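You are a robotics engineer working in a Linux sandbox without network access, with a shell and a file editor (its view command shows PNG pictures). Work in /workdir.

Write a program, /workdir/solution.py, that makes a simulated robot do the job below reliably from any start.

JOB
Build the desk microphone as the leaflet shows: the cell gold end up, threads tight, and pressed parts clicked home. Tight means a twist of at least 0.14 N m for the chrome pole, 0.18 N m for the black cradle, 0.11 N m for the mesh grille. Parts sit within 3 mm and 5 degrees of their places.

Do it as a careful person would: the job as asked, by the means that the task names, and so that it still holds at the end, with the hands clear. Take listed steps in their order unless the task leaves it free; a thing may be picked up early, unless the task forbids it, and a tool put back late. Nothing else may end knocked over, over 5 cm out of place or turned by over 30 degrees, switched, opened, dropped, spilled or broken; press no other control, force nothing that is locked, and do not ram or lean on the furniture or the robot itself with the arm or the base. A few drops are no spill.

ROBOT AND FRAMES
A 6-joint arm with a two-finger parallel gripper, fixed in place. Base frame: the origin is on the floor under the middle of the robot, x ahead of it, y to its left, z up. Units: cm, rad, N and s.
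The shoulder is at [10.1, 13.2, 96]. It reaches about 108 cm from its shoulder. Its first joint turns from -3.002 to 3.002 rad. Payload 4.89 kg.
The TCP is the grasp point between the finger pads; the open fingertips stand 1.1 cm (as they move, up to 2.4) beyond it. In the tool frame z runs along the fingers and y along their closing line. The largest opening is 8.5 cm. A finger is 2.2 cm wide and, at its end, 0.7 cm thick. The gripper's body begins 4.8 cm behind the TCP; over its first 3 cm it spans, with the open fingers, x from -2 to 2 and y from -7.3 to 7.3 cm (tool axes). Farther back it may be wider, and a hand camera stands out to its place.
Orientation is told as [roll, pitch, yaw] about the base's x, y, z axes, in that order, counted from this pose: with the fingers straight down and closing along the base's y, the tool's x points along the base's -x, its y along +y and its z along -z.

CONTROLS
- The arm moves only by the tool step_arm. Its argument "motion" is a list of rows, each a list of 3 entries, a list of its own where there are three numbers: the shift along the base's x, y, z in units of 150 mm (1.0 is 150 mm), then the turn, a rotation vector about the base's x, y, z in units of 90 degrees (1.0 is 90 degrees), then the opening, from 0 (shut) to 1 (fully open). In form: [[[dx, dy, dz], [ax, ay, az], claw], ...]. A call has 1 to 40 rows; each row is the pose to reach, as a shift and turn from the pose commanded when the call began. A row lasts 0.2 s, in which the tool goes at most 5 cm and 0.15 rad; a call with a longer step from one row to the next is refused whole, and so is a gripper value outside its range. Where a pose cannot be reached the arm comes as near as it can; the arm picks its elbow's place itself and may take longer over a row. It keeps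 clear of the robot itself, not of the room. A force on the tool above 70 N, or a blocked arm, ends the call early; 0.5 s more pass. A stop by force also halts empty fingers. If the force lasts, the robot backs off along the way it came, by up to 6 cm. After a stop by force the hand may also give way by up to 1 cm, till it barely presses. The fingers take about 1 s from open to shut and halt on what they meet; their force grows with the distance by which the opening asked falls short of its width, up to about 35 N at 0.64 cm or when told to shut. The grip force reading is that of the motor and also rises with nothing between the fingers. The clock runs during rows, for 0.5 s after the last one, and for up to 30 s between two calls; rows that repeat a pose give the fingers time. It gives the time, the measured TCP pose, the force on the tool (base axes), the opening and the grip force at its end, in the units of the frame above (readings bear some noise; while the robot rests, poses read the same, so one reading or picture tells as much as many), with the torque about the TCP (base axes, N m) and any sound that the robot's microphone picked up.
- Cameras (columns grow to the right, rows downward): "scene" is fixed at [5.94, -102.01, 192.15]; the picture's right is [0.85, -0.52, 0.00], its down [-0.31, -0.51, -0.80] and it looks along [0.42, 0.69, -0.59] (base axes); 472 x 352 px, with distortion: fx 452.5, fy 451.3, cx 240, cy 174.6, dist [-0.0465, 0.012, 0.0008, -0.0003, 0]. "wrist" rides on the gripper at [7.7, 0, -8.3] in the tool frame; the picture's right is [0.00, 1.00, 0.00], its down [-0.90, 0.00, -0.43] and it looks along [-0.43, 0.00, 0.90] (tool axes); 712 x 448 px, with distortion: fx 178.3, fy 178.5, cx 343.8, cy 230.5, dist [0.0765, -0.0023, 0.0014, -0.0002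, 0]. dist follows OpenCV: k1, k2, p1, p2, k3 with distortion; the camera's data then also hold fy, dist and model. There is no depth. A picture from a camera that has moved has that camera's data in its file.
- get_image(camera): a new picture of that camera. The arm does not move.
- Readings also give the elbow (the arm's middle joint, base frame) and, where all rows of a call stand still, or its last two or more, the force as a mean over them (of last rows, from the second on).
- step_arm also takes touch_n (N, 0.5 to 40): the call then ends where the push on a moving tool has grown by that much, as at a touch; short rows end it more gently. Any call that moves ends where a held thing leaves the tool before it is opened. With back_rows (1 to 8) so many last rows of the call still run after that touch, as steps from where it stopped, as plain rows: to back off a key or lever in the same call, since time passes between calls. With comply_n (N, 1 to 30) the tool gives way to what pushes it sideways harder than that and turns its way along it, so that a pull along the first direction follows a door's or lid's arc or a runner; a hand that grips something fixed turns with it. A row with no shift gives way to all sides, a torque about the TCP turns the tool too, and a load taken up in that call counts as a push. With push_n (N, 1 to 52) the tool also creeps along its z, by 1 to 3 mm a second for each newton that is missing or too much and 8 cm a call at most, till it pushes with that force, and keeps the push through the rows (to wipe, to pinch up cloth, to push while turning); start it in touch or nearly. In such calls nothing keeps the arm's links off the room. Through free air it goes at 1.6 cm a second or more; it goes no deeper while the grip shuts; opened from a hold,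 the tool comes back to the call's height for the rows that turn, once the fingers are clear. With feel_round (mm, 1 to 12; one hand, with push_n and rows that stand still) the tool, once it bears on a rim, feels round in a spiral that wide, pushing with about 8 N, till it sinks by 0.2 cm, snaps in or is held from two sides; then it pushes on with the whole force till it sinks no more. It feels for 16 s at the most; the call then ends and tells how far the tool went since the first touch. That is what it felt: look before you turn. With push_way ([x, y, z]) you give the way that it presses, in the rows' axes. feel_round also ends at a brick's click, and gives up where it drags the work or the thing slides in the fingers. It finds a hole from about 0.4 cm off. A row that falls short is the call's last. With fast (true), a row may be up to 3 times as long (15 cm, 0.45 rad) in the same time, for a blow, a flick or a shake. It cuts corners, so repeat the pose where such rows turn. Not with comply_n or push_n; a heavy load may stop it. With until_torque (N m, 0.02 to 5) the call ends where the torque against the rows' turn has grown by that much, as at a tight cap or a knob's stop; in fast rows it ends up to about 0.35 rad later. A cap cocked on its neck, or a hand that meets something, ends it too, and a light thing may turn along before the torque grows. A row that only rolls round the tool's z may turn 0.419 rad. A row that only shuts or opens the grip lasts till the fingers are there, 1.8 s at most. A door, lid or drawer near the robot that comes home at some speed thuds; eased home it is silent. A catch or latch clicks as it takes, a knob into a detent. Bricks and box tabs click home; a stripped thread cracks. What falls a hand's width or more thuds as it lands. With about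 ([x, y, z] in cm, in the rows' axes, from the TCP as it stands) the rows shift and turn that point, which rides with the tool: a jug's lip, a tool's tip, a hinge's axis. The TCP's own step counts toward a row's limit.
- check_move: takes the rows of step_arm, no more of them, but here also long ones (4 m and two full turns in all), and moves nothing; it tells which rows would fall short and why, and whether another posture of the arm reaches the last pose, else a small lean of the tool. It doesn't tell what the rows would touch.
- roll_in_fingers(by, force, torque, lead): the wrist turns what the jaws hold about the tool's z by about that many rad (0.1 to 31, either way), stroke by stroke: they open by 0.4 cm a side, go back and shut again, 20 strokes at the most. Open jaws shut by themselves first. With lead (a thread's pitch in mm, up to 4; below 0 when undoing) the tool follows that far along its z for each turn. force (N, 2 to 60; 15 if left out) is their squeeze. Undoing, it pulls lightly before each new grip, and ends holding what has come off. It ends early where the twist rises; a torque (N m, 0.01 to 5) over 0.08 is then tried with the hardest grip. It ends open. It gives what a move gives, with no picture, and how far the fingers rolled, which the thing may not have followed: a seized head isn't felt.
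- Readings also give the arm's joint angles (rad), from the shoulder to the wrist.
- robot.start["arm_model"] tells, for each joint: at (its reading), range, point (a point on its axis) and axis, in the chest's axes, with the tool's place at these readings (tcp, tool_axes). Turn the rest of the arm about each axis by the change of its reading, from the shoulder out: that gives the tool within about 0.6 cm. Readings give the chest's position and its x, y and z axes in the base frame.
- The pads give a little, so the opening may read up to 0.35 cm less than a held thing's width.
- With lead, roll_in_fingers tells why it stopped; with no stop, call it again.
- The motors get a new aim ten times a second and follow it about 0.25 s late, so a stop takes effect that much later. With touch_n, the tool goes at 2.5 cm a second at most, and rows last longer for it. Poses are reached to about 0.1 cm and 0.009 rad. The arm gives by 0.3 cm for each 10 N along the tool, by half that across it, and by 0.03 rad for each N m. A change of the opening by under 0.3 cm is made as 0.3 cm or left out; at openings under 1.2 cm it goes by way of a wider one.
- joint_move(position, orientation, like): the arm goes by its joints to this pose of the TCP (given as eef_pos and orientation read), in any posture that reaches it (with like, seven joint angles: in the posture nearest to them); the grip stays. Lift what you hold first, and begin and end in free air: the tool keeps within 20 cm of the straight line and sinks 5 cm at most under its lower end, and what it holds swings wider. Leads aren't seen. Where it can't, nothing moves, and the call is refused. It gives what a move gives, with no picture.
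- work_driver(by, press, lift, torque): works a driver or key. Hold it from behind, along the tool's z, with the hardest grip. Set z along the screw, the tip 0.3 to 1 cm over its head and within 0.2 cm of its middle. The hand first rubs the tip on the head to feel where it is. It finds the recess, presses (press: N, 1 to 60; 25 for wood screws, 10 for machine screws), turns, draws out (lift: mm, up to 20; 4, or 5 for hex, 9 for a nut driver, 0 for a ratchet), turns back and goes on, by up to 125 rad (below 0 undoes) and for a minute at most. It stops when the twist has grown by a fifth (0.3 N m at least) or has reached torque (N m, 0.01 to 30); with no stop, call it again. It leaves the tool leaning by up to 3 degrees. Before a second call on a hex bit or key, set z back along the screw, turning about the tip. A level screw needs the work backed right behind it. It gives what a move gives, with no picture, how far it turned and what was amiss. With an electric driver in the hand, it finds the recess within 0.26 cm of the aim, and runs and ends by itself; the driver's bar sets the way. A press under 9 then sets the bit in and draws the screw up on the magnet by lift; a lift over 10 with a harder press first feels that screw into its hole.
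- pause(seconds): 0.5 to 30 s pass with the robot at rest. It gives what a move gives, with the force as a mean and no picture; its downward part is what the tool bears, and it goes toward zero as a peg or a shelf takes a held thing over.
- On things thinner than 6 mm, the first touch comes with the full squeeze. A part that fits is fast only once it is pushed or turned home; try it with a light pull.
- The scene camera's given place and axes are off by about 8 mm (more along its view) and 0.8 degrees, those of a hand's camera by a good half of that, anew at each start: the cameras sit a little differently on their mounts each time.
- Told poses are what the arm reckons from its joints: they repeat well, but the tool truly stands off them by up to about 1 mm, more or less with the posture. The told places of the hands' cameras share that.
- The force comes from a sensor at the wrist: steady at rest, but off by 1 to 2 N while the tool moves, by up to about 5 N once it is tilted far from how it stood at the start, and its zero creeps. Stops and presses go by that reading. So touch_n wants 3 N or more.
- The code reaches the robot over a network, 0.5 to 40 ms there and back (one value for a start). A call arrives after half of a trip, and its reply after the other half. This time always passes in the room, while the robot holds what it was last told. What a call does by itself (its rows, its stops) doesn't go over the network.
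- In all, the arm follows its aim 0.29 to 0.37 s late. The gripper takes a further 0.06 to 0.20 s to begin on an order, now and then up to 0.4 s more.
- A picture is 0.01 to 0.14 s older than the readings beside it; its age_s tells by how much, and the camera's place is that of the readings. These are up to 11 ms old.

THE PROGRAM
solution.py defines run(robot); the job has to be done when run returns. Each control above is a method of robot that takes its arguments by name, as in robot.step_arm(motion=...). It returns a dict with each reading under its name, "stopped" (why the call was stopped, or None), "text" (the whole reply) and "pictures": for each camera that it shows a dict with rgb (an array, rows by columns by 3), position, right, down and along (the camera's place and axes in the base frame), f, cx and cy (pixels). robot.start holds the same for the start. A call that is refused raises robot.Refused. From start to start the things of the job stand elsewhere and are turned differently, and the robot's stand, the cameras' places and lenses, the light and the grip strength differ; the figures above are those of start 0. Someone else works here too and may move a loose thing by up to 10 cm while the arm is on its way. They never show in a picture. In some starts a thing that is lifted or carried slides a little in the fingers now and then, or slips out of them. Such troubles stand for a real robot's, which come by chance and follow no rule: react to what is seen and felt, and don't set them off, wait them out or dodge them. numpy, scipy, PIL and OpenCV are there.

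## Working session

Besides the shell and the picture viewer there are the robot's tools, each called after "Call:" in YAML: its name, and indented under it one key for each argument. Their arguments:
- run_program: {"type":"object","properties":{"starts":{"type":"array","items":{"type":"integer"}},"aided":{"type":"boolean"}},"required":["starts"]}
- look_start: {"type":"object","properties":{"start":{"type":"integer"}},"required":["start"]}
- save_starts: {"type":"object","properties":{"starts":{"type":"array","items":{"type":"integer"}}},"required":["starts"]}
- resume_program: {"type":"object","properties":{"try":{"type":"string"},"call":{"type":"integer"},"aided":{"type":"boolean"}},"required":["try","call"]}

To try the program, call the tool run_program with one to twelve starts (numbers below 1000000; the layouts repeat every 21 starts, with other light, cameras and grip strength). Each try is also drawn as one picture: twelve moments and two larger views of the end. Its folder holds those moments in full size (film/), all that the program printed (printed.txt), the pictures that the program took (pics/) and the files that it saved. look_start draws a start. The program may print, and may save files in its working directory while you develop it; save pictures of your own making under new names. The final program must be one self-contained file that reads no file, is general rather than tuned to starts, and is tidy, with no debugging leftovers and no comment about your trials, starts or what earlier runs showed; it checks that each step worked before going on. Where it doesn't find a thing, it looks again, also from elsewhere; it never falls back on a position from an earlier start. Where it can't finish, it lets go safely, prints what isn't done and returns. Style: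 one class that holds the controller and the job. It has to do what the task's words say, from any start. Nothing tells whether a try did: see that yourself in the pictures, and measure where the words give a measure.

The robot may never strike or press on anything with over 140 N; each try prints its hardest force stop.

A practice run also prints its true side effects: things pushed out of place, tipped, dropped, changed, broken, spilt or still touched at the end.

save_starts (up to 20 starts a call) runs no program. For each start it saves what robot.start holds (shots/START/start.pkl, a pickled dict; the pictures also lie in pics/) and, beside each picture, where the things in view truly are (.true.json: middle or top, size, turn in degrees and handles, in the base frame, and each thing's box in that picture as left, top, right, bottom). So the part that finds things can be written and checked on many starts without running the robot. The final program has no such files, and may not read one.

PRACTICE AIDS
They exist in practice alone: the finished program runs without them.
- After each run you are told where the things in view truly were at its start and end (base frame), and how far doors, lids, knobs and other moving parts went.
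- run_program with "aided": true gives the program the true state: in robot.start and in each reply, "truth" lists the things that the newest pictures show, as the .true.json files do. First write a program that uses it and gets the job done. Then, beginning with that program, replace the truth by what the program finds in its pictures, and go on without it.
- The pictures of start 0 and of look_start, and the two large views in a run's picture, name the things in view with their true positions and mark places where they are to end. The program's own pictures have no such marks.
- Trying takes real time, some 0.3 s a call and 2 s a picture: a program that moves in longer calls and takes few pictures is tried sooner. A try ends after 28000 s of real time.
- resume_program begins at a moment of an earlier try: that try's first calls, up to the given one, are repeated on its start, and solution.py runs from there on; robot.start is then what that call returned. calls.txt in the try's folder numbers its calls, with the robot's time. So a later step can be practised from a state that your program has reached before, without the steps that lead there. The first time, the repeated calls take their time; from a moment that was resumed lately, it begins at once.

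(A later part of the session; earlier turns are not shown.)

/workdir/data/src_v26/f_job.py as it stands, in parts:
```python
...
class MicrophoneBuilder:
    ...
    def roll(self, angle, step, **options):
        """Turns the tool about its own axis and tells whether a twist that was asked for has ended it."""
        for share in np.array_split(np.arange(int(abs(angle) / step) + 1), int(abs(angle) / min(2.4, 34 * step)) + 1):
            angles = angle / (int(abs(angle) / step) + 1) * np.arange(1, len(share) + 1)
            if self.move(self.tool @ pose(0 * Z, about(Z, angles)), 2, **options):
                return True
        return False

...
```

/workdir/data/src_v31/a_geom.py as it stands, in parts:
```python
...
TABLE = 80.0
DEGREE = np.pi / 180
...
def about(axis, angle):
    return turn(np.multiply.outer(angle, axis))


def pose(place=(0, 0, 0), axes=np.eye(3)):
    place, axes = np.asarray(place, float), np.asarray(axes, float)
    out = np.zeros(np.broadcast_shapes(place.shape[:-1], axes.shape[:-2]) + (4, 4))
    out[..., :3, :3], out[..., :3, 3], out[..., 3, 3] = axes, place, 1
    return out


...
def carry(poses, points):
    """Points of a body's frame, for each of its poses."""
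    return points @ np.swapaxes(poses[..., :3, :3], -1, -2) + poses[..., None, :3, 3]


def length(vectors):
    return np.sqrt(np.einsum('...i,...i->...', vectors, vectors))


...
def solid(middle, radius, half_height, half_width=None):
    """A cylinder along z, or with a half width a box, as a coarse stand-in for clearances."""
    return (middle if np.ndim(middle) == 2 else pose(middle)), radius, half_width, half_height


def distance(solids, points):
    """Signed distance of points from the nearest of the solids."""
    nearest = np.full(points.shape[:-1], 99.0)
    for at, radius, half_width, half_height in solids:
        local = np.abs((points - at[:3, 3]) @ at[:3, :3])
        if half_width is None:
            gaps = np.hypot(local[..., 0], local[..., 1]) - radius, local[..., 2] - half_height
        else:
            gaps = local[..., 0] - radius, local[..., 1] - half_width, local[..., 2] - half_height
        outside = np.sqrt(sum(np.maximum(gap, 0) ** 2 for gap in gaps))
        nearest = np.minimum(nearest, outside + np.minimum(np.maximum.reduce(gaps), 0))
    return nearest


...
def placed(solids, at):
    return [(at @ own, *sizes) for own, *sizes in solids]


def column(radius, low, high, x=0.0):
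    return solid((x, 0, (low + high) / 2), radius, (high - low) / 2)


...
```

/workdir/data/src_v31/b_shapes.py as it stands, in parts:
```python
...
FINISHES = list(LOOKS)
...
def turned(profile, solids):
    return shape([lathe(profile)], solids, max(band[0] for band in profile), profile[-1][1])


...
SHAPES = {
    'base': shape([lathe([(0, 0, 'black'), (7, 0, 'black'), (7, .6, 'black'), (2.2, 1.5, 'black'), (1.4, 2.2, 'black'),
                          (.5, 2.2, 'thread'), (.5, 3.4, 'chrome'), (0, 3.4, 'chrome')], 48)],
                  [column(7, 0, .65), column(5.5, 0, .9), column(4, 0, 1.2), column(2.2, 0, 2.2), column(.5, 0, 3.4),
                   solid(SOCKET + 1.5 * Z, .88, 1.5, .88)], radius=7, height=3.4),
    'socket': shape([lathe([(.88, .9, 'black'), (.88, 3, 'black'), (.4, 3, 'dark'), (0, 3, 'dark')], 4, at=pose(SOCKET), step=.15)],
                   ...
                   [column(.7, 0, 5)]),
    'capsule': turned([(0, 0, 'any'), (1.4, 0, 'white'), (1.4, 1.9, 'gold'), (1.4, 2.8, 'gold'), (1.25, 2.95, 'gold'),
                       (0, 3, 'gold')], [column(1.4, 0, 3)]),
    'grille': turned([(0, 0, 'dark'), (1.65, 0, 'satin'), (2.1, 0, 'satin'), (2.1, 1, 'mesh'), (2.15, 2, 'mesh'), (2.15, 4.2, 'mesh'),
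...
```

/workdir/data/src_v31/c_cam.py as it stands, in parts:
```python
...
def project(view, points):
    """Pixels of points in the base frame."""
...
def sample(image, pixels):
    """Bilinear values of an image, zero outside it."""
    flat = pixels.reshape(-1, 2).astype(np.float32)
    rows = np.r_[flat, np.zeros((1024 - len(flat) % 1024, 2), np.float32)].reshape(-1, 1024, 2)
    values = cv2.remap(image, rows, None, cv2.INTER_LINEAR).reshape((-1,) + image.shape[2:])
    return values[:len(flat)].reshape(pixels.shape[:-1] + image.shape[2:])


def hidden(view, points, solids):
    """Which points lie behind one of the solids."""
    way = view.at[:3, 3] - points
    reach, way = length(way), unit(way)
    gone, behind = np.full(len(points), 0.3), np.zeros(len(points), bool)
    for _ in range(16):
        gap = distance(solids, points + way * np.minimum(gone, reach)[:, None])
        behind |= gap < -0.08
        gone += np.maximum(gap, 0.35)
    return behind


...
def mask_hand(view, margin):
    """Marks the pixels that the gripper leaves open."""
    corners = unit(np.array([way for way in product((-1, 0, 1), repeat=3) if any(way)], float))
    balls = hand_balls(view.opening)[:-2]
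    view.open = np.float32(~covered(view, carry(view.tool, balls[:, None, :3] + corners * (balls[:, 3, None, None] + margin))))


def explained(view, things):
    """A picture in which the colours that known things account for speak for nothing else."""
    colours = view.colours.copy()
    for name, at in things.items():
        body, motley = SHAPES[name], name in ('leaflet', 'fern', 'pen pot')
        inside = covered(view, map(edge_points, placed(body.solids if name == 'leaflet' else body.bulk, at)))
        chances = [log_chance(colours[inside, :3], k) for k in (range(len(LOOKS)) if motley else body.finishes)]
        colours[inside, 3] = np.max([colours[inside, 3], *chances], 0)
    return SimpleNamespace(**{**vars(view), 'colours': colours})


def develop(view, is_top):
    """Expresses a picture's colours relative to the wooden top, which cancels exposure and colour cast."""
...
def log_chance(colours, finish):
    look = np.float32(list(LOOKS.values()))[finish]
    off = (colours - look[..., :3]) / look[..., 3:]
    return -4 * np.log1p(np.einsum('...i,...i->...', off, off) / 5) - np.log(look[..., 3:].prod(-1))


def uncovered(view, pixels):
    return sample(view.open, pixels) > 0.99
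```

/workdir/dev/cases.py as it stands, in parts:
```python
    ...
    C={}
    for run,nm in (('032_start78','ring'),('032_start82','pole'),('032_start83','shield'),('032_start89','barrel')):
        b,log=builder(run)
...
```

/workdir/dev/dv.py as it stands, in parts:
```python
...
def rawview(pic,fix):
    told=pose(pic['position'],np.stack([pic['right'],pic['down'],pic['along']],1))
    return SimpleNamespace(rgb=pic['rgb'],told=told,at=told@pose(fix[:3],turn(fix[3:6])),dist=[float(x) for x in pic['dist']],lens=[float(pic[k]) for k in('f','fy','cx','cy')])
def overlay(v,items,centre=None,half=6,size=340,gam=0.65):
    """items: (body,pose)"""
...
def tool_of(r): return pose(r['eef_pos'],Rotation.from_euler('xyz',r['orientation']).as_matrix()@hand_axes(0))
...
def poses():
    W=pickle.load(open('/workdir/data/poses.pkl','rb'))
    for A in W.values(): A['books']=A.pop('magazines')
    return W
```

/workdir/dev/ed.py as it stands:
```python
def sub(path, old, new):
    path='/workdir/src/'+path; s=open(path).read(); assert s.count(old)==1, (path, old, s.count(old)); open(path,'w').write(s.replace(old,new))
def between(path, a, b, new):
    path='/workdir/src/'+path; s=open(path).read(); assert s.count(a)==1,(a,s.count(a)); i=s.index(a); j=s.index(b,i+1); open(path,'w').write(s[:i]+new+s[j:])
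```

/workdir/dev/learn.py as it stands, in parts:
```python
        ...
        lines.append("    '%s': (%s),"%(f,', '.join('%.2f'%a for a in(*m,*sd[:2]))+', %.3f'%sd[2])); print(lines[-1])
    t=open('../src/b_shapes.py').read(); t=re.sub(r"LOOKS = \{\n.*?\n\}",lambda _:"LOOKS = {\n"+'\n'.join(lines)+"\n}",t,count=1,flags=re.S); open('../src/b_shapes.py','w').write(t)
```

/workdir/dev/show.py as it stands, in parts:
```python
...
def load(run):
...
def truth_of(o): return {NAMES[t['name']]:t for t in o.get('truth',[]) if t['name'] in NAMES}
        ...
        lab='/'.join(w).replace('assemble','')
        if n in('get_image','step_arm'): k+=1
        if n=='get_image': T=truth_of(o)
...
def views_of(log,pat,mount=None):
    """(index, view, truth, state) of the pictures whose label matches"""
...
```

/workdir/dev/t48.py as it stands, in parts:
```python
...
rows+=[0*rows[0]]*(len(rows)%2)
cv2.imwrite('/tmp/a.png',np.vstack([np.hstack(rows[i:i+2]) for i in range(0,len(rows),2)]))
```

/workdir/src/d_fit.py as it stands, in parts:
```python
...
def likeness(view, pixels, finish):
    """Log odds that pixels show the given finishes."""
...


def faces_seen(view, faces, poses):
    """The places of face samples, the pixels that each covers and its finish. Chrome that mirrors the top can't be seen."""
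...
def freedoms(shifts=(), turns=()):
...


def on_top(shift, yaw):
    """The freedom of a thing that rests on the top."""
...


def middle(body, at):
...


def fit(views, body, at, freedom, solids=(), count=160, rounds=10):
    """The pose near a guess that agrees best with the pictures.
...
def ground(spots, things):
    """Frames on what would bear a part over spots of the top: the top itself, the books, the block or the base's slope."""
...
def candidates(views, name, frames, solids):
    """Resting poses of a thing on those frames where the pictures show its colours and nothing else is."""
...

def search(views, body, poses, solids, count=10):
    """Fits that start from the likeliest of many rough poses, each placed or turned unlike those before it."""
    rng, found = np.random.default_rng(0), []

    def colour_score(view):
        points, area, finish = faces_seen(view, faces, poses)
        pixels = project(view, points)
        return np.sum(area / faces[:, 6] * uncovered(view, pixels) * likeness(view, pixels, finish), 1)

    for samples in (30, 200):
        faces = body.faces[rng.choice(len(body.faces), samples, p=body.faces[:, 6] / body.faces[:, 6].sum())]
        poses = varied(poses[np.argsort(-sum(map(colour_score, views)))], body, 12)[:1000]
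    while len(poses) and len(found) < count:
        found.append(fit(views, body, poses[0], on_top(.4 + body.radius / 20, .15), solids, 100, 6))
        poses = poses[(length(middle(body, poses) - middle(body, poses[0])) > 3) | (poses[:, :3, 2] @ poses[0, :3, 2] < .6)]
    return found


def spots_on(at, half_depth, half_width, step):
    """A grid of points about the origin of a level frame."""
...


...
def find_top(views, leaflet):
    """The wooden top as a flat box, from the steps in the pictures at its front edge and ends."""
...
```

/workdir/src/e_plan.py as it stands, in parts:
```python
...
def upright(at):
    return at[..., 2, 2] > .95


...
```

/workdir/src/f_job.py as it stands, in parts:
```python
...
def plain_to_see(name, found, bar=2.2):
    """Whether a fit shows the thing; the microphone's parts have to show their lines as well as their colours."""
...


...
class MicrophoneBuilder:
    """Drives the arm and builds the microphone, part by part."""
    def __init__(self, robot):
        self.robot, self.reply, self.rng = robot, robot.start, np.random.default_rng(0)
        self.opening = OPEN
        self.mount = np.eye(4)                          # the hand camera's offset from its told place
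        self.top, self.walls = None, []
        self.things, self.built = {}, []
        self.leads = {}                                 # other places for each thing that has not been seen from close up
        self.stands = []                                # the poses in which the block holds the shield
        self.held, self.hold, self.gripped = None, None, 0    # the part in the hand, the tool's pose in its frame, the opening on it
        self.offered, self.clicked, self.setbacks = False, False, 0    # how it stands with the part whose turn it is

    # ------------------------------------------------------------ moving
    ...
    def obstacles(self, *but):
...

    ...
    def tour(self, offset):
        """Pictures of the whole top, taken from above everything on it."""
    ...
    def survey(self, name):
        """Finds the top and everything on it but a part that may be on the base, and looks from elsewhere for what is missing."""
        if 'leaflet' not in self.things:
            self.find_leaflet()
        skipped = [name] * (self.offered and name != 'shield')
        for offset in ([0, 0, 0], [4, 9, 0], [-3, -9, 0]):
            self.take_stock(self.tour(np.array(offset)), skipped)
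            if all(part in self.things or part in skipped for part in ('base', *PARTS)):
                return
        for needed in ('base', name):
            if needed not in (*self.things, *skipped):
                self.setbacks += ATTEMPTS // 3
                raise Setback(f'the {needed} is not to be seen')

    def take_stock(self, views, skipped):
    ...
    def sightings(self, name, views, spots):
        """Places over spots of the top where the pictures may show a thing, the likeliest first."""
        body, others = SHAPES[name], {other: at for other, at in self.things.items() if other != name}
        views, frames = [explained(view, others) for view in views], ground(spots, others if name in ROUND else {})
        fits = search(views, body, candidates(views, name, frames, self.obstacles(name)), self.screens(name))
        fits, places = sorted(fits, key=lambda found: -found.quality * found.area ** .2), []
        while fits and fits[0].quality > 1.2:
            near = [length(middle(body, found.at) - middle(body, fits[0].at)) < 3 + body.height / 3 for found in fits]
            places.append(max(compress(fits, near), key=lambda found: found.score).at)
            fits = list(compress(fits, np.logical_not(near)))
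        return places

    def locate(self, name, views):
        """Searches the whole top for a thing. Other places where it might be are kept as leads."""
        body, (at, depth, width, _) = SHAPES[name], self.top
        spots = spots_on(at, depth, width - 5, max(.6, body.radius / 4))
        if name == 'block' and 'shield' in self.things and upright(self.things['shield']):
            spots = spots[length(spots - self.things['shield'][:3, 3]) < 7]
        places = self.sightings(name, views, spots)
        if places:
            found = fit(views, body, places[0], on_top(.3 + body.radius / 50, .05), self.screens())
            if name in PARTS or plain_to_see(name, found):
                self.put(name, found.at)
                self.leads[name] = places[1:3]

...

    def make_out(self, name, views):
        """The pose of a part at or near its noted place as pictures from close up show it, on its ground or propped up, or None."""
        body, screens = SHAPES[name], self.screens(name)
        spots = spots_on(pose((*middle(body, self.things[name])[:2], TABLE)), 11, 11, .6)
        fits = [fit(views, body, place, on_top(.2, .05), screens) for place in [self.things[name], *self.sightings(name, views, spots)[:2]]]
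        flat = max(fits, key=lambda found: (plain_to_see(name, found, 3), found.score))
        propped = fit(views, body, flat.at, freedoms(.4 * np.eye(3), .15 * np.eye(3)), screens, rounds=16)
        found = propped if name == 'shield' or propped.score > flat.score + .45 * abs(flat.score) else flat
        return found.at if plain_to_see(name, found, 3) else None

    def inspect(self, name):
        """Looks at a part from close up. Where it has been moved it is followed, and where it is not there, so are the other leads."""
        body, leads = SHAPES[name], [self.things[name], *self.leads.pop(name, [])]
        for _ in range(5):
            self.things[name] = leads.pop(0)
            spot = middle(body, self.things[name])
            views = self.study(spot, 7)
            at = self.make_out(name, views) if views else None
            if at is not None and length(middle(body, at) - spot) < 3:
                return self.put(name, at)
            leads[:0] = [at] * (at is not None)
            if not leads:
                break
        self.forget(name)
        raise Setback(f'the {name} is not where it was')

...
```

```bash
cd /workdir/dev; cat > t43.py <<'E'
from show import *
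log=load('032_start95'); V=[v for v in views_of(log,'capsule.*tour')][-8:]; c=np.array([88.3,18.4,81.5]); at=pose(c+1.5*Z,about(X,np.pi))
ims=[overlay(v,[(SHAPES['capsule'],pose((0,0,0)))],centre=c,half=5,size=190) for v in V]
S=[o for n,a in V[0].st['things'].items() if n!='capsule' for o in placed(SHAPES[n].solids,a)]
f=fit(V,SHAPES['capsule'],at,on_top(.2,0),S); print(f.colour,f.lines,f.area)
for v in V: p=project(v,np.array([c+1.5*Z,c+1.5*Z+.8*X])); print(sample(v.colours,p)[:,:3].ravel(),hidden(v,(c+1.5*Z)[None],S))
log=load('032_start89'); T={}; k=0; prev=None
for n,kw,o,w,st in log:
    if n in('get_image','step_arm'):
        k+=1; P=[t for t in o.get('truth',[]) if 'pen' in t['name']]
        if P and (prev is None or length(np.subtract(P[0]['centre'],prev))>.15): prev=P[0]['centre']; print(k,'/'.join(w[-3:]),P[0],st['things'].get('pen pot',np.eye(4))[:3,3])
V=views_of(log,'tour'); V=[V[5],V[6],V[-3],V[-2]]
ims2=[overlay(v,[(SHAPES['pen pot'],v.st['things'].get('pen pot',V[-1].st['things']['pen pot']))],centre=V[-1].st['things']['pen pot'][:3,3]+8*Z,half=14,size=380) for v in V]
cv2.imwrite('/tmp/a.png',np.vstack([np.hstack(ims),np.hstack(ims2)]))
E
python t43.py
```

```text
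0.1860656446428902 0.5261663094941961 536.7857284818753
[-0.54 -0.31  0.01 -0.29 -0.37 -0.01] [False]
[-0.98 -0.2   0.   -0.4  -0.33  0.  ] [False]
[-0.96 -0.19  0.03 -0.43 -0.31  0.01] [False]
[-1.   -0.19  0.03 -0.39 -0.28  0.02] [False]
[-0.82 -0.25  0.02 -0.13 -0.36  0.01] [False]
[-1.26 -0.08  0.1  -0.36 -0.33  0.01] [False]
[-0.7  -0.29 -0.01 -0.35 -0.35  0.01] [False]
[-0.8  -0.29  0.03 -0.44 -0.28  0.03] [False]
11 survey/tour/travel {'name': 'pencil', 'centre': [102.3, -3.4, 88.9], 'size': [17.2, 0.8, 0.8], 'yaw': -29.0, 'tilt': 83, 'foot_top_z': [80.3, 97.5]} [0. 0. 0.]
41 inspect/study/travel {'name': 'pen', 'centre': [102.6, -6.5, 87.5], 'size': [14.2, 1.2, 1.0], 'yaw': 29.0, 'tilt': 83, 'foot_top_z': [80.3, 94.6]} [105.08  -5.06  80.  ]
43 inspect/study/travel {'name': 'pencil', 'centre': [102.3, -3.4, 88.9], 'size': [17.2, 0.8, 0.8], 'yaw': -29.0, 'tilt': 83, 'foot_top_z': [80.3, 97.5]} [105.08  -5.06  80.  ]
58 shift/set_down/travel {'name': 'pen', 'centre': [102.6, -6.5, 87.5], 'size': [14.2, 1.2, 1.0], 'yaw': 29.0, 'tilt': 83, 'foot_top_z': [80.3, 94.6]} [105.08  -5.06  80.  ]
66 inspect/study/travel {'name': 'pencil', 'centre': [102.3, -3.4, 88.9], 'size': [17.2, 0.8, 0.8], 'yaw': -29.0, 'tilt': 83, 'foot_top_z': [80.3, 97.5]} [105.08  -5.06  80.  ]
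72 take/approach/travel {'name': 'pen', 'centre': [102.6, -6.5, 87.5], 'size': [14.2, 1.2, 1.0], 'yaw': 29.0, 'tilt': 83, 'foot_top_z': [80.3, 94.6]} [105.08  -5.06  80.  ]
85 assemble(pole)/offer/travel {'name': 'pencil', 'centre': [102.3, -3.4, 88.9], 'size': [17.2, 0.8, 0.8], 'yaw': -29.0, 'tilt': 83, 'foot_top_z': [80.3, 97.5]} [105.08  -5.06  80.  ]
200 inspect/study/travel {'name': 'pen', 'centre': [102.6, -6.5, 87.5], 'size': [14.2, 1.2, 1.0], 'yaw': 29.0, 'tilt': 83, 'foot_top_z': [80.3, 94.6]} [105.08  -5.06  80.  ]
203 inspect/study/travel {'name': 'pencil', 'centre': [102.3, -3.4, 88.9], 'size': [17.2, 0.8, 0.8], 'yaw': -29.0, 'tilt': 83, 'foot_top_z': [80.3, 97.5]} [105.08  -5.06  80.  ]
420 shift/set_down/travel {'name': 'pen', 'centre': [103.3, -6.9, 87.4], 'size': [14.2, 1.2, 1.0], 'yaw': 45.0, 'tilt': 83, 'foot_top_z': [80.3, 94.6]} [105.07  -4.96  80.  ]
439 examine/look_down/travel {'name': 'marker pen', 'centre': [103.9, -4.6, 86.9], 'size': [13.5, 2.0, 1.8], 'yaw': 28.0, 'tilt': 112, 'foot_top_z': [80.3, 93.6]} [105.67  -5.38  80.  ]
444 inspect/study/travel {'name': 'pen', 'centre': [103.3, -6.9, 87.4], 'size': [14.2, 1.2, 1.0], 'yaw': 45.0, 'tilt': 83, 'foot_top_z': [80.3, 94.6]} [105.67  -5.38  80.  ]
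445 inspect/study/travel {'name': 'marker pen', 'centre': [103.9, -4.6, 86.9], 'size': [13.5, 2.0, 1.8], 'yaw': 28.0, 'tilt': 112, 'foot_top_z': [80.3, 93.6]} [105.67  -5.38  80.  ]
462 survey/tour/travel {'name': 'pen', 'centre': [103.3, -6.9, 87.4], 'size': [14.2, 1.2, 1.0], 'yaw': 45.0, 'tilt': 83, 'foot_top_z': [80.3, 94.6]} [105.67  -5.38  80.  ]
468 examine/look_down/travel {'name': 'marker pen', 'centre': [103.9, -4.6, 86.9], 'size': [13.5, 2.0, 1.8], 'yaw': 28.0, 'tilt': 112, 'foot_top_z': [80.3, 93.6]} [105.76  -5.37  80.  ]
473 inspect/study/travel {'name': 'pen', 'centre': [103.3, -6.9, 87.4], 'size': [14.2, 1.2, 1.0], 'yaw': 45.0, 'tilt': 83, 'foot_top_z': [80.3, 94.6]} [105.76  -5.37  80.  ]
474 inspect/study/travel {'name': 'marker pen', 'centre': [103.9, -4.6, 86.9], 'size': [13.5, 2.0, 1.8], 'yaw': 28.0, 'tilt': 112, 'foot_top_z': [80.3, 93.6]} [105.76  -5.37  80.  ]
491 survey/tour/travel {'name': 'pen', 'centre': [103.3, -6.9, 87.4], 'size': [14.2, 1.2, 1.0], 'yaw': 45.0, 'tilt': 83, 'foot_top_z': [80.3, 94.6]} [105.76  -5.37  80.  ]
497 examine/look_down/travel {'name': 'marker pen', 'centre': [103.9, -4.6, 86.9], 'size': [13.5, 2.0, 1.8], 'yaw': 28.0, 'tilt': 112, 'foot_top_z': [80.3, 93.6]} [105.69  -5.45  80.  ]
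502 inspect/study/travel {'name': 'pen', 'centre': [103.3, -6.9, 87.4], 'size': [14.2, 1.2, 1.0], 'yaw': 45.0, 'tilt': 83, 'foot_top_z': [80.3, 94.6]} [105.69  -5.45  80.  ]
503 inspect/study/travel {'name': 'marker pen', 'centre': [103.9, -4.6, 86.9], 'size': [13.5, 2.0, 1.8], 'yaw': 28.0, 'tilt': 112, 'foot_top_z': [80.3, 93.6]} [105.69  -5.45  80.  ]
520 survey/tour/travel {'name': 'pen', 'centre': [103.3, -6.9, 87.4], 'size': [14.2, 1.2, 1.0], 'yaw': 45.0, 'tilt': 83, 'foot_top_z': [80.3, 94.6]} [105.69  -5.45  80.  ]
526 examine/look_down/travel {'name': 'marker pen', 'centre': [103.9, -4.6, 86.9], 'size': [13.5, 2.0, 1.8], 'yaw': 28.0, 'tilt': 112, 'foot_top_z': [80.3, 93.6]} [105.7  -5.5  80. ]
531 inspect/study/travel {'name': 'pen', 'centre': [103.3, -6.9, 87.4], 'size': [14.2, 1.2, 1.0], 'yaw': 45.0, 'tilt': 83, 'foot_top_z': [80.3, 94.6]} [105.7  -5.5  80. ]
532 inspect/study/travel {'name': 'marker pen', 'centre': [103.9, -4.6, 86.9], 'size': [13.5, 2.0, 1.8], 'yaw': 28.0, 'tilt': 112, 'foot_top_z': [80.3, 93.6]} [105.7  -5.5  80. ]
549 survey/tour/travel {'name': 'pen', 'centre': [103.3, -6.9, 87.4], 'size': [14.2, 1.2, 1.0], 'yaw': 45.0, 'tilt': 83, 'foot_top_z': [80.3, 94.6]} [105.7  -5.5  80. ]
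555 examine/look_down/travel {'name': 'marker pen', 'centre': [103.9, -4.6, 86.9], 'size': [13.5, 2.0, 1.8], 'yaw': 28.0, 'tilt': 112, 'foot_top_z': [80.3, 93.6]} [105.75  -5.47  80.  ]
560 inspect/study/travel {'name': 'pen', 'centre': [103.3, -6.9, 87.4], 'size': [14.2, 1.2, 1.0], 'yaw': 45.0, 'tilt': 83, 'foot_top_z': [80.3, 94.6]} [105.75  -5.47  80.  ]
561 inspect/study/travel {'name': 'marker pen', 'centre': [103.9, -4.6, 86.9], 'size': [13.5, 2.0, 1.8], 'yaw': 28.0, 'tilt': 112, 'foot_top_z': [80.3, 93.6]} [105.75  -5.47  80.  ]
578 survey/tour/travel {'name': 'pen', 'centre': [103.3, -6.9, 87.4], 'size': [14.2, 1.2, 1.0], 'yaw': 45.0, 'tilt': 83, 'foot_top_z': [80.3, 94.6]} [105.75  -5.47  80.  ]
584 examine/look_down/travel {'name': 'marker pen', 'centre': [103.9, -4.6, 86.9], 'size': [13.5, 2.0, 1.8], 'yaw': 28.0, 'tilt': 112, 'foot_top_z': [80.3, 93.6]} [105.72  -5.37  80.  ]
589 inspect/study/travel {'name': 'pen', 'centre': [103.3, -6.9, 87.4], 'size': [14.2, 1.2, 1.0], 'yaw': 45.0, 'tilt': 83, 'foot_top_z': [80.3, 94.6]} [105.72  -5.37  80.  ]
590 inspect/study/travel {'name': 'marker pen', 'centre': [103.9, -4.6, 86.9], 'size': [13.5, 2.0, 1.8], 'yaw': 28.0, 'tilt': 112, 'foot_top_z': [80.3, 93.6]} [105.72  -5.37  80.  ]
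607 survey/tour/travel {'name': 'pen', 'centre': [103.3, -6.9, 87.4], 'size': [14.2, 1.2, 1.0], 'yaw': 45.0, 'tilt': 83, 'foot_top_z': [80.3, 94.6]} [105.72  -5.37  80.  ]
613 examine/look_down/travel {'name': 'marker pen', 'centre': [103.9, -4.6, 86.9], 'size': [13.5, 2.0, 1.8], 'yaw': 28.0, 'tilt': 112, 'foot_top_z': [80.3, 93.6]} [105.69  -5.38  80.  ]
618 inspect/study/travel {'name': 'pen', 'centre': [103.3, -6.9, 87.4], 'size': [14.2, 1.2, 1.0], 'yaw': 45.0, 'tilt': 83, 'foot_top_z': [80.3, 94.6]} [105.69  -5.38  80.  ]
619 inspect/study/travel {'name': 'marker pen', 'centre': [103.9, -4.6, 86.9], 'size': [13.5, 2.0, 1.8], 'yaw': 28.0, 'tilt': 112, 'foot_top_z': [80.3, 93.6]} [105.69  -5.38  80.  ]
625 retire/travel {'name': 'pen', 'centre': [103.3, -6.9, 87.4], 'size': [14.2, 1.2, 1.0], 'yaw': 45.0, 'tilt': 83, 'foot_top_z': [80.3, 94.6]} [105.69  -5.38  80.  ]
```

View /tmp/a.png

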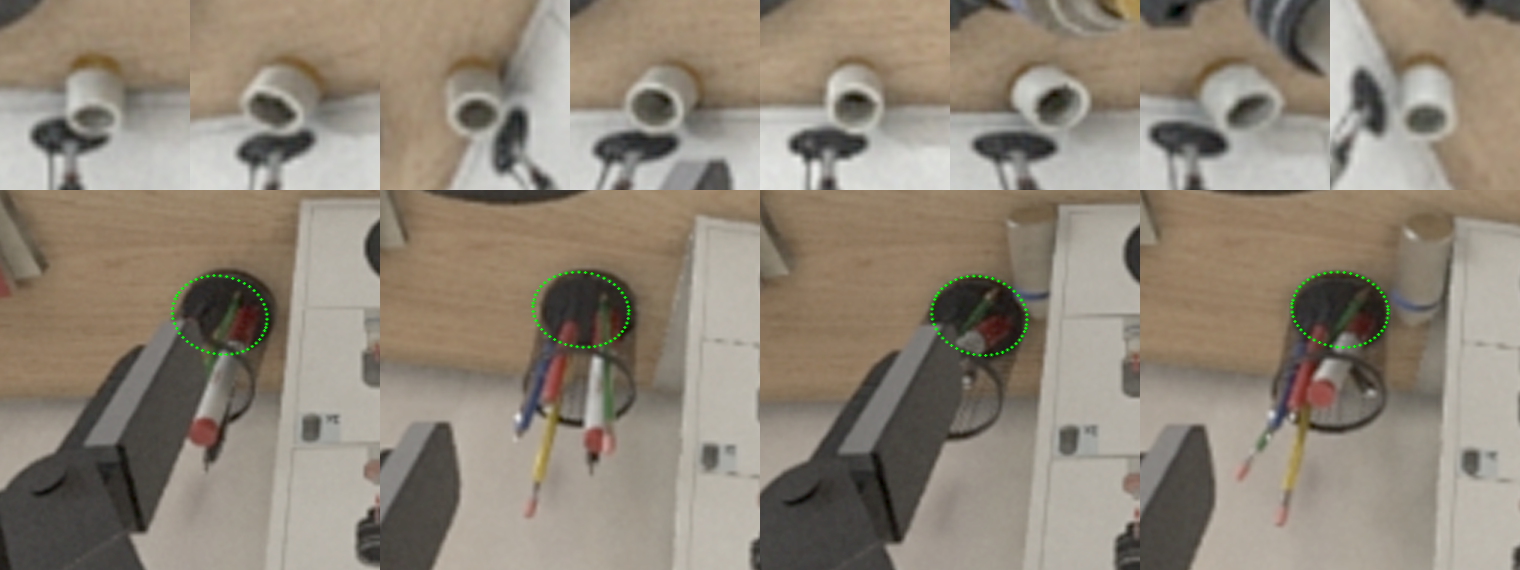

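```bash
cd /workdir/dev; cat > mkbench.py <<'E'
from show import *
os.makedirs('../data/bench',exist_ok=True)
for d in sorted(sum((glob.glob(f'/workdir/runs/{r}_*') for r in sys.argv[1:]),[])):
    log=pickle.load(open(d+'/log.pkl','rb')); last=None; cur=None; k=0; first=[]; top=None
    def keep(o,st): return dict(pic=o['pictures']['wrist'],tool=tool_of(last),opening=last['opening'],mount=st['mount'])
    for n,kw,o,w,st in log:
        if n in('get_image','step_arm'): k+=1
        if n in('step_arm','start'): last=o
        if n=='setback' and 'slipped' in o['text']: cur=dict(name=re.search(r'the (\w+) has',o['text'])[1],tour=[],close=[],T={},k=k)
        if cur and n in('get_image','step_arm'): cur['T'].update(truth_of(o))
        if cur and n=='get_image' and 'tour' in w and len(cur['tour'])<8: cur['tour'].append(keep(o,st)); cur['things']=dict(st['things'])
        if cur and n=='get_image' and 'inspect' in w and cur['name'] in cur['T'] and length(middle(SHAPES[cur['name']],st['things'][cur['name']])-cur['T'][cur['name']]['centre'])<9:
            cur['close'].append(keep(o,st)); cur['guess']=dict(st['things'])
        if cur and len(cur['tour'])==8 and (len(cur['close'])==3 or n=='setback' and 'slipped' not in o['text'] and 'not on the base' not in o['text'] or 'tighten' in w):
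            t=cur['T'].get(cur['name'])
            if t and 79<t['centre'][2]<88: pickle.dump(cur,open(f"../data/bench/{d[-11:]}_{cur['k']}_{cur['name']}.pkl",'wb'))
            cur=None
E
python mkbench.py 030 031 032; ls ../data/bench | wc -l; cat > bench.py <<'E'
"""bench.py half [regex]: finding fallen parts in logged pictures"""
from show import *
def mkviews(L,leaf):
    out=[]; inv=np.linalg.inv(leaf)
    for e in L:
        v=rawview(e['pic'],np.zeros(6)); v.at=v.told@e['mount']; v.tool=e['tool']; v.opening=e['opening']; mask_hand(v,.1)
        develop(v,lambda p:(lambda q:(q[:,0]>-29)&(q[:,0]<-10)&(np.abs(q[:,1])<45))(carry(inv,p))); out.append(v)
    return out
def case(f):
    c=pickle.load(open(f,'rb')); b=MicrophoneBuilder(SimpleNamespace(start={})); nm=c['name']; b.things={n:a for n,a in c['things'].items() if n!=nm}
    V=mkviews(c['tour'],b.things['leaflet']); at,depth,width,_=b.top=find_top(V,b.things['leaflet'])
    b.walls=[solid(at @ pose((depth + 20) * X), 20, 200, 200)] + [solid(at @ pose(side * (width + 19) * Y), 200, 200, 20) for side in (-1, 1)]
    return c,b,nm,V,c['T'][nm]
def off(nm,at,t):
    tl=np.arccos(at[2,2].clip(-1,1))/DEGREE; d=abs(tl-t['tilt'])
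    return '%.0fmm/%.0f'%(10*length(middle(SHAPES[nm],at)-t['centre']),min(d,abs(180-tl-t['tilt'])) if nm=='ring' else d)
if __name__=='__main__':
    for f in [f for f in sorted(glob.glob('../data/bench/*')) if re.search((sys.argv+['.'])[2],f)][int(sys.argv[1])::2]:
        c,b,nm,V,t=case(f); t0=time.time(); b.locate(nm,V); P=([b.things[nm]]+b.leads[nm]) if nm in b.things else []
        s=' '.join(off(nm,a,t) for a in P)
        if len(c['close'])==3:
            b.things=dict(c['guess']); a=b.make_out(nm,mkviews(c['close'],b.things['leaflet'])); s+=' | close '+('None' if a is None else off(nm,a,t))
        print(os.path.basename(f)[:-4],'tilt',t['tilt'],s,'%.0fs'%(time.time()-t0),flush=True)
E
export OMP_NUM_THREADS=1; timeout 500 python bench.py 0 > /tmp/b0 & timeout 500 python bench.py 1 > /tmp/b1; wait; sort /tmp/b0 /tmp/b1
```

```text
36
030_start60_297_barrel tilt 90 2mm/0 950mm/0 894mm/90 6s
030_start61_33_pole tilt 0 116mm/90 639mm/90 661mm/90 5s
030_start62_153_ring tilt 90 2mm/0 5s
030_start63_34_pole tilt 0 209mm/90 584mm/90 510mm/90 5s
030_start74_606_shield tilt 81 343mm/9 5s
031_start60_360_barrel tilt 90 2mm/0 980mm/0 825mm/90 | close 3mm/0 8s
031_start62_192_ring tilt 0 1mm/0 | close 1mm/0 7s
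031_start62_556_grille tilt 90 1mm/0 867mm/0 934mm/90 | close 1mm/0 8s
031_start74_527_grille tilt 0 1mm/0 760mm/0 | close 1mm/0 8s
031_start74_690_shield tilt 85 9mm/5 138mm/5 | close 2mm/1 7s
032_start75_666_shield tilt 82 14mm/8 139mm/8 632mm/8 | close 3mm/1 8s
032_start76_104_pole tilt 90 2mm/0 526mm/0 462mm/90 | close 0mm/0 7s
032_start76_370_cradle tilt 90 1mm/0 892mm/90 | close 1mm/0 8s
032_start77_649_shield tilt 91 11mm/1 124mm/1 125mm/1 5s
032_start78_242_ring tilt 163 5mm/17 | close 6mm/17 7s
032_start79_61_pole tilt 90 1mm/0 517mm/0 333mm/90 | close 1mm/0 7s
032_start79_654_shield tilt 87 11mm/3 122mm/3 514mm/3 | close 23mm/13 7s
032_start80_243_ring tilt 0 1mm/0 | close 1mm/0 7s
032_start80_331_cradle tilt 0 1mm/0 813mm/180 727mm/54 | close 1mm/0 8s
032_start80_607_capsule tilt 90 1mm/0 827mm/0 291mm/0 | close 1mm/0 7s
032_start80_65_pole tilt 90 1mm/0 237mm/0 253mm/0 | close 1mm/0 7s
032_start80_863_shield tilt 91 2mm/1 111mm/1 140mm/1 | close 2mm/0 8s
032_start81_373_barrel tilt 90 1mm/0 363mm/90 701mm/90 | close 1mm/0 8s
032_start81_519_cell tilt 0 1mm/0 513mm/90 | close 0mm/0 7s
032_start82_82_pole tilt 90 2mm/0 560mm/0 478mm/90 | close 1mm/0 7s
032_start83_63_pole tilt 90 0mm/0 292mm/0 324mm/0 | close 1mm/0 7s
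032_start83_718_shield tilt 89 100mm/1 143mm/1 | close 1mm/0 7s
032_start89_272_cradle tilt 0 1mm/0 834mm/0 | close 1mm/0 8s
032_start89_422_barrel tilt 90 1mm/0 512mm/0 479mm/0 | close 0mm/0 8s
032_start91_270_cradle tilt 54 1mm/0 780mm/0 | close 1mm/0 8s
032_start91_431_barrel tilt 90 1mm/0 651mm/90 763mm/0 | close 1mm/0 8s
032_start91_661_grille tilt 90 1mm/0 679mm/0 | close 1mm/0 8s
032_start91_698_grille tilt 90 1mm/0 854mm/0 | close 1mm/0 8s
032_start95_380_barrel tilt 90 1mm/0 825mm/90 908mm/0 | close 0mm/0 7s
032_start95_497_cell tilt 0 0mm/0 487mm/90 475mm/90 | close 1mm/0 7s
032_start95_589_capsule tilt 180 720mm/90 767mm/90 714mm/90 5s
```

```bash
cd /workdir/dev; python - <<'E'
from ed import *
P,J='e_plan.py','f_job.py'
sub('b_shapes.py',"'capsule': turned([(0, 0, 'any'), (1.4, 0, 'white'), (1.4, 1.9, 'gold'), (1.4, 2.8, 'gold'), (1.25, 2.95, 'gold'),\n                       (0, 3, 'gold')]",
 "'capsule': turned([(0, 0, 'grey'), (1.08, 0, 'white'), (1.4, 0, 'white'), (1.4, 1.9, 'gold'), (1.4, 2.8, 'gold'),\n                       (1.25, 2.95, 'gold'), (0, 3, 'gold')]")
sub(P,"return at[..., 2, 2] > .95","return at[..., 2, 2] > .995")
sub('d_fit.py',"def search(views, body, poses, solids, count=10):","def search(views, body, poses, solids, count=12):")
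sub('a_geom.py',"def column(",'''def shrunk(solids, by):
    return [(at, radius - by, half_width and half_width - by, half_height - by) for at, radius, half_width, half_height in solids]


def gap(body, poses, solids):
    """How far a body is from the nearest of the solids at each of its poses."""
    return distance(solids, carry(poses, body.creases[::len(body.creases) // 150, :3])).min(-1)


def column(''')
sub('c_cam.py',"""        gap = distance(solids, points + way * np.minimum(gone, reach)[:, None])
        behind |= gap < -0.08
        gone += np.maximum(gap, 0.35)""","""        free = distance(solids, points + way * np.minimum(gone, reach)[:, None])
        behind |= free < -0.08
        gone += np.maximum(free, 0.35)""")
sub('a_geom.py',"outside = np.sqrt(sum(np.maximum(gap, 0) ** 2 for gap in gaps))","outside = np.sqrt(sum(np.maximum(side, 0) ** 2 for side in gaps))")
sub(J,"""        fits = search(views, body, candidates(views, name, frames, self.obstacles(name)), self.screens(name))
""","""        fits = search(views, body, candidates(views, name, frames, self.obstacles(name)), self.screens(name), 12 + 4 * self.setbacks)
""")
sub(J,"""        places = self.sightings(name, views, spots)
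        if places:""","""        places = sorted(self.sightings(name, views, spots), key=lambda at: any(length(middle(body, at) - spot) < 4 for spot in self.vacant))
        if places:""")
between(J,"    def make_out(","    def inspect(",'''    def make_out(self, name, views):
        """The pose of a part at or near its noted place as pictures from close up show it, or None.

        It rests on its ground, unless there is something to prop it up.
        """
        body, screens = SHAPES[name], self.screens(name)
        spots = spots_on(pose((*middle(body, self.things[name])[:2], TABLE)), 11, 11, .6)
        flat = [fit(views, body, at, on_top(.2, .05), screens) for at in [self.things[name], *self.sightings(name, views, spots)[:2]]]
        propped = [found for found in flat if name == 'shield' or gap(body, found.at, self.obstacles(name)) < .5]
        for size in (1, .5):
            propped = [fit(views, body, found.at, size * freedoms(.4 * np.eye(3), .15 * np.eye(3)), screens, rounds=14) for found in propped]
        fits = [(share * found.score, found.at) for share, kind in ((1, flat), (.85, propped)) for found in kind
                if plain_to_see(name, found, 3) and gap(body, found.at, screens) > -.4]
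        return max(fits, key=lambda fit: fit[0], default=(0, None))[1]

''')
sub(J,"""            leads[:0] = [at] * (at is not None)
""","""            self.vacant.append(spot)
            leads[:0] = [at] * (at is not None)
""")
sub(J,"        self.stands = []   ","        self.vacant = []                                # spots where the part whose turn it is was looked for in vain\n        self.stands = []   ")
sub(J,"self.offered, self.clicked, self.setbacks = False, False, 0\n            while","self.offered, self.clicked, self.setbacks, self.vacant = False, False, 0, []\n            while")
sub(J,"for offset in ([0, 0, 0], [4, 9, 0], [-3, -9, 0]):\n            self.take_stock(self.tour(np.array(offset)), skipped)","for offset in np.roll([[0, 0, 0], [4, 9, 0], [-3, -9, 0]], max(self.setbacks - 1, 0), 0):\n            self.take_stock(self.tour(offset), skipped)")
E
export OMP_NUM_THREADS=1; timeout 560 python bench.py 0 > /tmp/b0 & timeout 560 python bench.py 1 > /tmp/b1; wait; sort /tmp/b0 /tmp/b1 | grep -v -E "tilt [0-9]+ [012]mm/[01] .*close [012]mm/[01] "
```

```text
030_start60_297_barrel tilt 90 2mm/0 950mm/0 889mm/0 6s
030_start61_33_pole tilt 0 116mm/90 639mm/90 661mm/90 5s
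030_start62_153_ring tilt 90 2mm/0 5s
030_start63_34_pole tilt 0 209mm/90 584mm/90 510mm/90 5s
030_start74_606_shield tilt 81 343mm/9 569mm/81 5s
031_start60_360_barrel tilt 90 2mm/0 980mm/0 825mm/90 | close 3mm/0 8s
031_start74_690_shield tilt 85 9mm/5 138mm/5 | close 2mm/1 9s
032_start75_666_shield tilt 82 14mm/8 139mm/8 584mm/8 | close 3mm/1 9s
032_start77_649_shield tilt 91 11mm/1 124mm/1 125mm/1 5s
032_start78_242_ring tilt 163 5mm/17 | close 3mm/6 8s
032_start79_654_shield tilt 87 11mm/3 122mm/3 514mm/3 | close 3mm/1 9s
032_start80_863_shield tilt 91 2mm/1 111mm/1 140mm/1 | close 3mm/1 9s
032_start83_718_shield tilt 89 100mm/1 143mm/1 | close 2mm/0 9s
032_start95_589_capsule tilt 180 708mm/90 690mm/90 756mm/90 5s
```

```bash
cd /workdir/dev; cat > t50.py <<'E'
from bench import *
c,b,nm,V,t=case(glob.glob('../data/bench/*95_589*')[0]); body=SHAPES[nm]; at=pose(np.array(t['centre'])+1.5*Z,about(X,np.pi))
E_=[explained(v,b.things) for v in V]
for W in (V,E_): f=fit(W,body,at,on_top(.2,0),b.screens()); print('true %.0f area %.0f col %.2f lin %.2f'%(f.score,f.area,f.colour,f.lines))
a,d,w,_=b.top; C=candidates(E_,nm,ground(spots_on(a,d,w-5,.6),b.things),b.obstacles()); near=length(middle(body,C)-t['centre'])<1; print(len(C),near.sum(),C[near,2,2].round())
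for f in search(E_,body,C,b.screens(),24): print(middle(body,f.at),round(f.at[2,2]),'%.0f area %.0f col %.2f lin %.2f'%(f.score,f.area,f.colour,f.lines))
for v in V[:4]:
    pts,area,fin=faces_seen(v,body.faces,at); s=sample(v.colours,project(v,pts))
    print({FINISHES[k]:(round(area[fin==k].sum()),np.average(s[fin==k,:3],0,area[fin==k]+1e-9).round(2).tolist()) for k in set(fin)})
E
python t50.py
```

```text
true 5240 area 1063 col 0.51 lin 0.54
true 4185 area 1064 col -0.50 lin 0.54
8634 168 [ 1.  1.  1.  1.  1.  1.  1.  1.  1.  1.  1.  0.  0.  0.  0.  0.  0.  0.  0.  0.  0.  0.  0.  0.  0.  0.  0.  0.  0.  0.  0.  0.  0.  0.  0.  0.  0.  0.  0.  0.  0.  0.  0.  0.  0.  0.  0.
  0.  0.  0.  0.  0.  0.  0.  0.  0.  0.  0.  0.  0.  0.  0.  0.  0.  0.  0.  0.  0.  0.  0.  0.  0.  0.  0.  0.  0.  0.  0.  0.  0.  0.  0.  0.  0.  0.  0.  0.  0.  0.  0.  0.  0.  0.  0.
  0.  0.  0.  0.  0.  0.  0.  0.  0.  0.  0.  0.  0.  0.  0.  0.  0.  0.  0.  0.  0.  0.  0.  0.  0.  0.  0.  0.  0.  0.  0.  0.  0.  0.  0.  0.  0.  0.  0.  0.  0.  0.  0.  0.  0.  0.  0.
  0.  0.  0.  0.  0.  0.  0.  0.  0.  0.  0.  0.  0.  0.  0.  0. -1. -1. -1. -1. -1. -1. -1. -1. -1. -1. -1.]
[ 66.79 -51.07  81.5 ] 1 357 area 36 col 1.21 lin 0.40
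[ 66.61 -47.06  81.39] 0 1150 area 84 col 0.35 lin 0.33
[ 67.5  -54.64  81.49] -1 0 area 0 col 0.00 lin 0.00
[ 68.26 -55.21  81.5 ] 1 101 area 0 col 0.00 lin 0.79
[ 66.94 -50.79  81.49] -1 355 area 33 col -0.30 lin 0.30
[ 68.63 -54.62  81.39] 0 195 area 12 col -2.83 lin 0.32
[ 69.32 -56.48  81.39] 0 87 area 1 col 0.31 lin 0.31
[ 68.32 -54.76  81.39] 0 211 area 11 col 0.35 lin 0.29
[ 66.82 -50.26  81.39] 0 521 area 36 col -0.83 lin 0.45
[ 66.57 -49.07  81.39] 0 894 area 46 col 0.25 lin 0.37
[ 68.31 -54.57  81.39] 0 281 area 1 col -1.69 lin 0.75
[ 66.65 -46.77  81.49] -1 948 area 79 col -0.13 lin 0.34
[ 66.71 -48.53  81.5 ] 1 716 area 75 col -0.39 lin 0.36
[ 69.94 -56.28  81.49] -1 73 area 17 col -2.44 lin 0.13
[ 66.48 -45.97  81.39] 0 1037 area 107 col -0.55 lin 0.28
[ 67.21 -50.63  81.39] 0 346 area 49 col -2.28 lin 0.34
[109.85 -55.22  81.39] 0 1558 area 175 col 0.10 lin 0.31
[ 66.62 -44.99  81.49] -1 1338 area 125 col -0.50 lin 0.33
[109.81 -54.83  81.49] -1 1882 area 202 col 0.11 lin 0.30
[ 66.42 -46.4   81.39] 0 1514 area 93 col -0.63 lin 0.37
[109.49 -51.39  81.39] 0 1673 area 216 col 0.25 lin 0.31
[109.95 -51.45  81.49] -1 1927 area 231 col 0.12 lin 0.29
[110.19 -55.22  81.39] 0 1907 area 195 col 0.09 lin 0.31
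[ 70.09 -55.78  81.5 ] 1 145 area 31 col -2.05 lin 0.16
{'gold': (30, [-0.45, 0.19, 0.07]), 'grey': (31, [-0.37, -0.35, 0.0]), 'white': (86, [0.02, -0.34, -0.01])}
{'gold': (20, [-0.54, 0.21, 0.06]), 'grey': (32, [-0.62, -0.27, 0.02]), 'white': (66, [-0.07, -0.29, -0.0])}
{'gold': (20, [-0.51, 0.16, 0.03]), 'grey': (36, [-0.6, -0.26, 0.01]), 'white': (69, [-0.08, -0.28, -0.01])}
{'gold': (21, [-0.49, 0.12, 0.03]), 'grey': (52, [-0.74, -0.24, 0.02]), 'white': (83, [-0.05, -0.29, -0.01])}
```

```bash
cd /workdir/dev; python - <<'E'
from ed import *
sub('c_cam.py',"chances = [log_chance(colours[inside, :3], k) for k in","chances = [log_chance(colours[inside, :3], k) - motley for k in")
E
python t50.py | cut -c1-100 | grep -v "^  0\." | head -20
```

```text
true 5240 area 1063 col 0.51 lin 0.54
true 4495 area 1063 col -0.21 lin 0.54
6671 159 [ 1.  1.  1.  1.  1.  1.  1.  1.  1.  1.  1.  0.  0.  0.  0.  0.  0.  0.  0.  0.  0.  0.  0
[ 66.79 -51.07  81.5 ] 1 357 area 36 col 1.21 lin 0.40
[ 68.16 -54.65  81.49] -1 125 area 0 col -0.55 lin 0.79
[ 68.26 -55.21  81.5 ] 1 101 area 0 col 0.00 lin 0.79
[ 66.68 -50.9   81.49] -1 366 area 33 col -0.85 lin 0.35
[ 66.6  -47.17  81.49] -1 747 area 65 col -0.24 lin 0.34
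[67.47 61.88 81.39] 0 2213 area 574 col 0.21 lin 0.21
[ 66.71 -48.53  81.5 ] 1 716 area 75 col -0.39 lin 0.36
[ 66.66 -45.2   81.49] -1 1200 area 121 col -0.40 lin 0.31
[109.85 -55.22  81.39] 0 1558 area 175 col 0.10 lin 0.31
[109.81 -54.83  81.49] -1 1882 area 202 col 0.11 lin 0.30
[ 70.8  -55.01  81.49] -1 122 area 75 col -2.42 lin 0.12
[109.94 -51.42  81.49] -1 1862 area 223 col 0.17 lin 0.28
[66.49 57.77 81.39] 0 1746 area 734 col -0.03 lin 0.19
[ 70.09 -55.78  81.5 ] 1 145 area 31 col -2.05 lin 0.16
[110.2  -55.23  81.39] 0 1973 area 211 col 0.19 lin 0.31
[110.18 -55.14  81.39] 0 1812 area 184 col -0.48 lin 0.30
[ 66.67 -42.02  81.49] -1 1156 area 166 col -0.86 lin 0.27
```

```bash
cd /workdir/dev; python - <<'E'
from ed import *
sub('d_fit.py',"uncovered(view, pixels) * likeness(view, pixels, finish), 1)","uncovered(view, pixels) * (likeness(view, pixels, finish) + .6), 1)")
E
python t50.py | cut -c1-100 | grep -v "^  0\." | head -9;  export OMP_NUM_THREADS=1; timeout 500 python bench.py 0 > /tmp/b0 & timeout 500 python bench.py 1 > /tmp/b1; wait; sort /tmp/b0 /tmp/b1 | grep -v -E "tilt [0-9]+ [012]mm/[01] .*close [012]mm/[01] "
```

```text
true 5240 area 1063 col 0.51 lin 0.54
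true 4495 area 1063 col -0.21 lin 0.54
6671 159 [ 1.  1.  1.  1.  1.  1.  1.  1.  1.  1.  1.  0.  0.  0.  0.  0.  0.  0.  0.  0.  0.  0.  0
[67.47 61.88 81.39] 0 2213 area 574 col 0.21 lin 0.21
[66.49 57.77 81.39] 0 1746 area 734 col -0.03 lin 0.19
[88.2  18.36 81.49] -1 4538 area 1064 col -0.17 lin 0.54
[ 66.83 -51.07  81.5 ] 1 417 area 38 col 1.26 lin 0.46
[ 66.88 -49.69  81.49] -1 555 area 43 col -0.17 lin 0.35
[ 67.5  -54.64  81.49] -1 0 area 0 col 0.00 lin 0.00
030_start60_297_barrel tilt 90 2mm/0 348mm/90 6s
030_start61_33_pole tilt 0 116mm/90 645mm/90 666mm/90 5s
030_start62_153_ring tilt 90 2mm/0 5s
030_start63_34_pole tilt 0 209mm/90 584mm/90 602mm/90 5s
030_start74_606_shield tilt 81 566mm/81 110mm/9 150mm/9 6s
031_start60_360_barrel tilt 90 2mm/0 334mm/90 994mm/0 | close 3mm/0 9s
031_start74_690_shield tilt 85 9mm/5 138mm/5 475mm/5 | close 2mm/1 9s
032_start75_666_shield tilt 82 14mm/8 146mm/8 | close 3mm/1 9s
032_start77_649_shield tilt 91 143mm/1 11mm/1 124mm/1 5s
032_start78_242_ring tilt 163 5mm/17 | close 3mm/6 8s
032_start79_654_shield tilt 87 11mm/3 120mm/3 115mm/3 | close 2mm/1 9s
032_start80_863_shield tilt 91 2mm/1 111mm/1 139mm/1 | close 3mm/1 9s
032_start83_718_shield tilt 89 11mm/1 143mm/1 74mm/1 | close 2mm/0 9s
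032_start95_589_capsule tilt 180 1mm/0 714mm/0 763mm/0 5s
```

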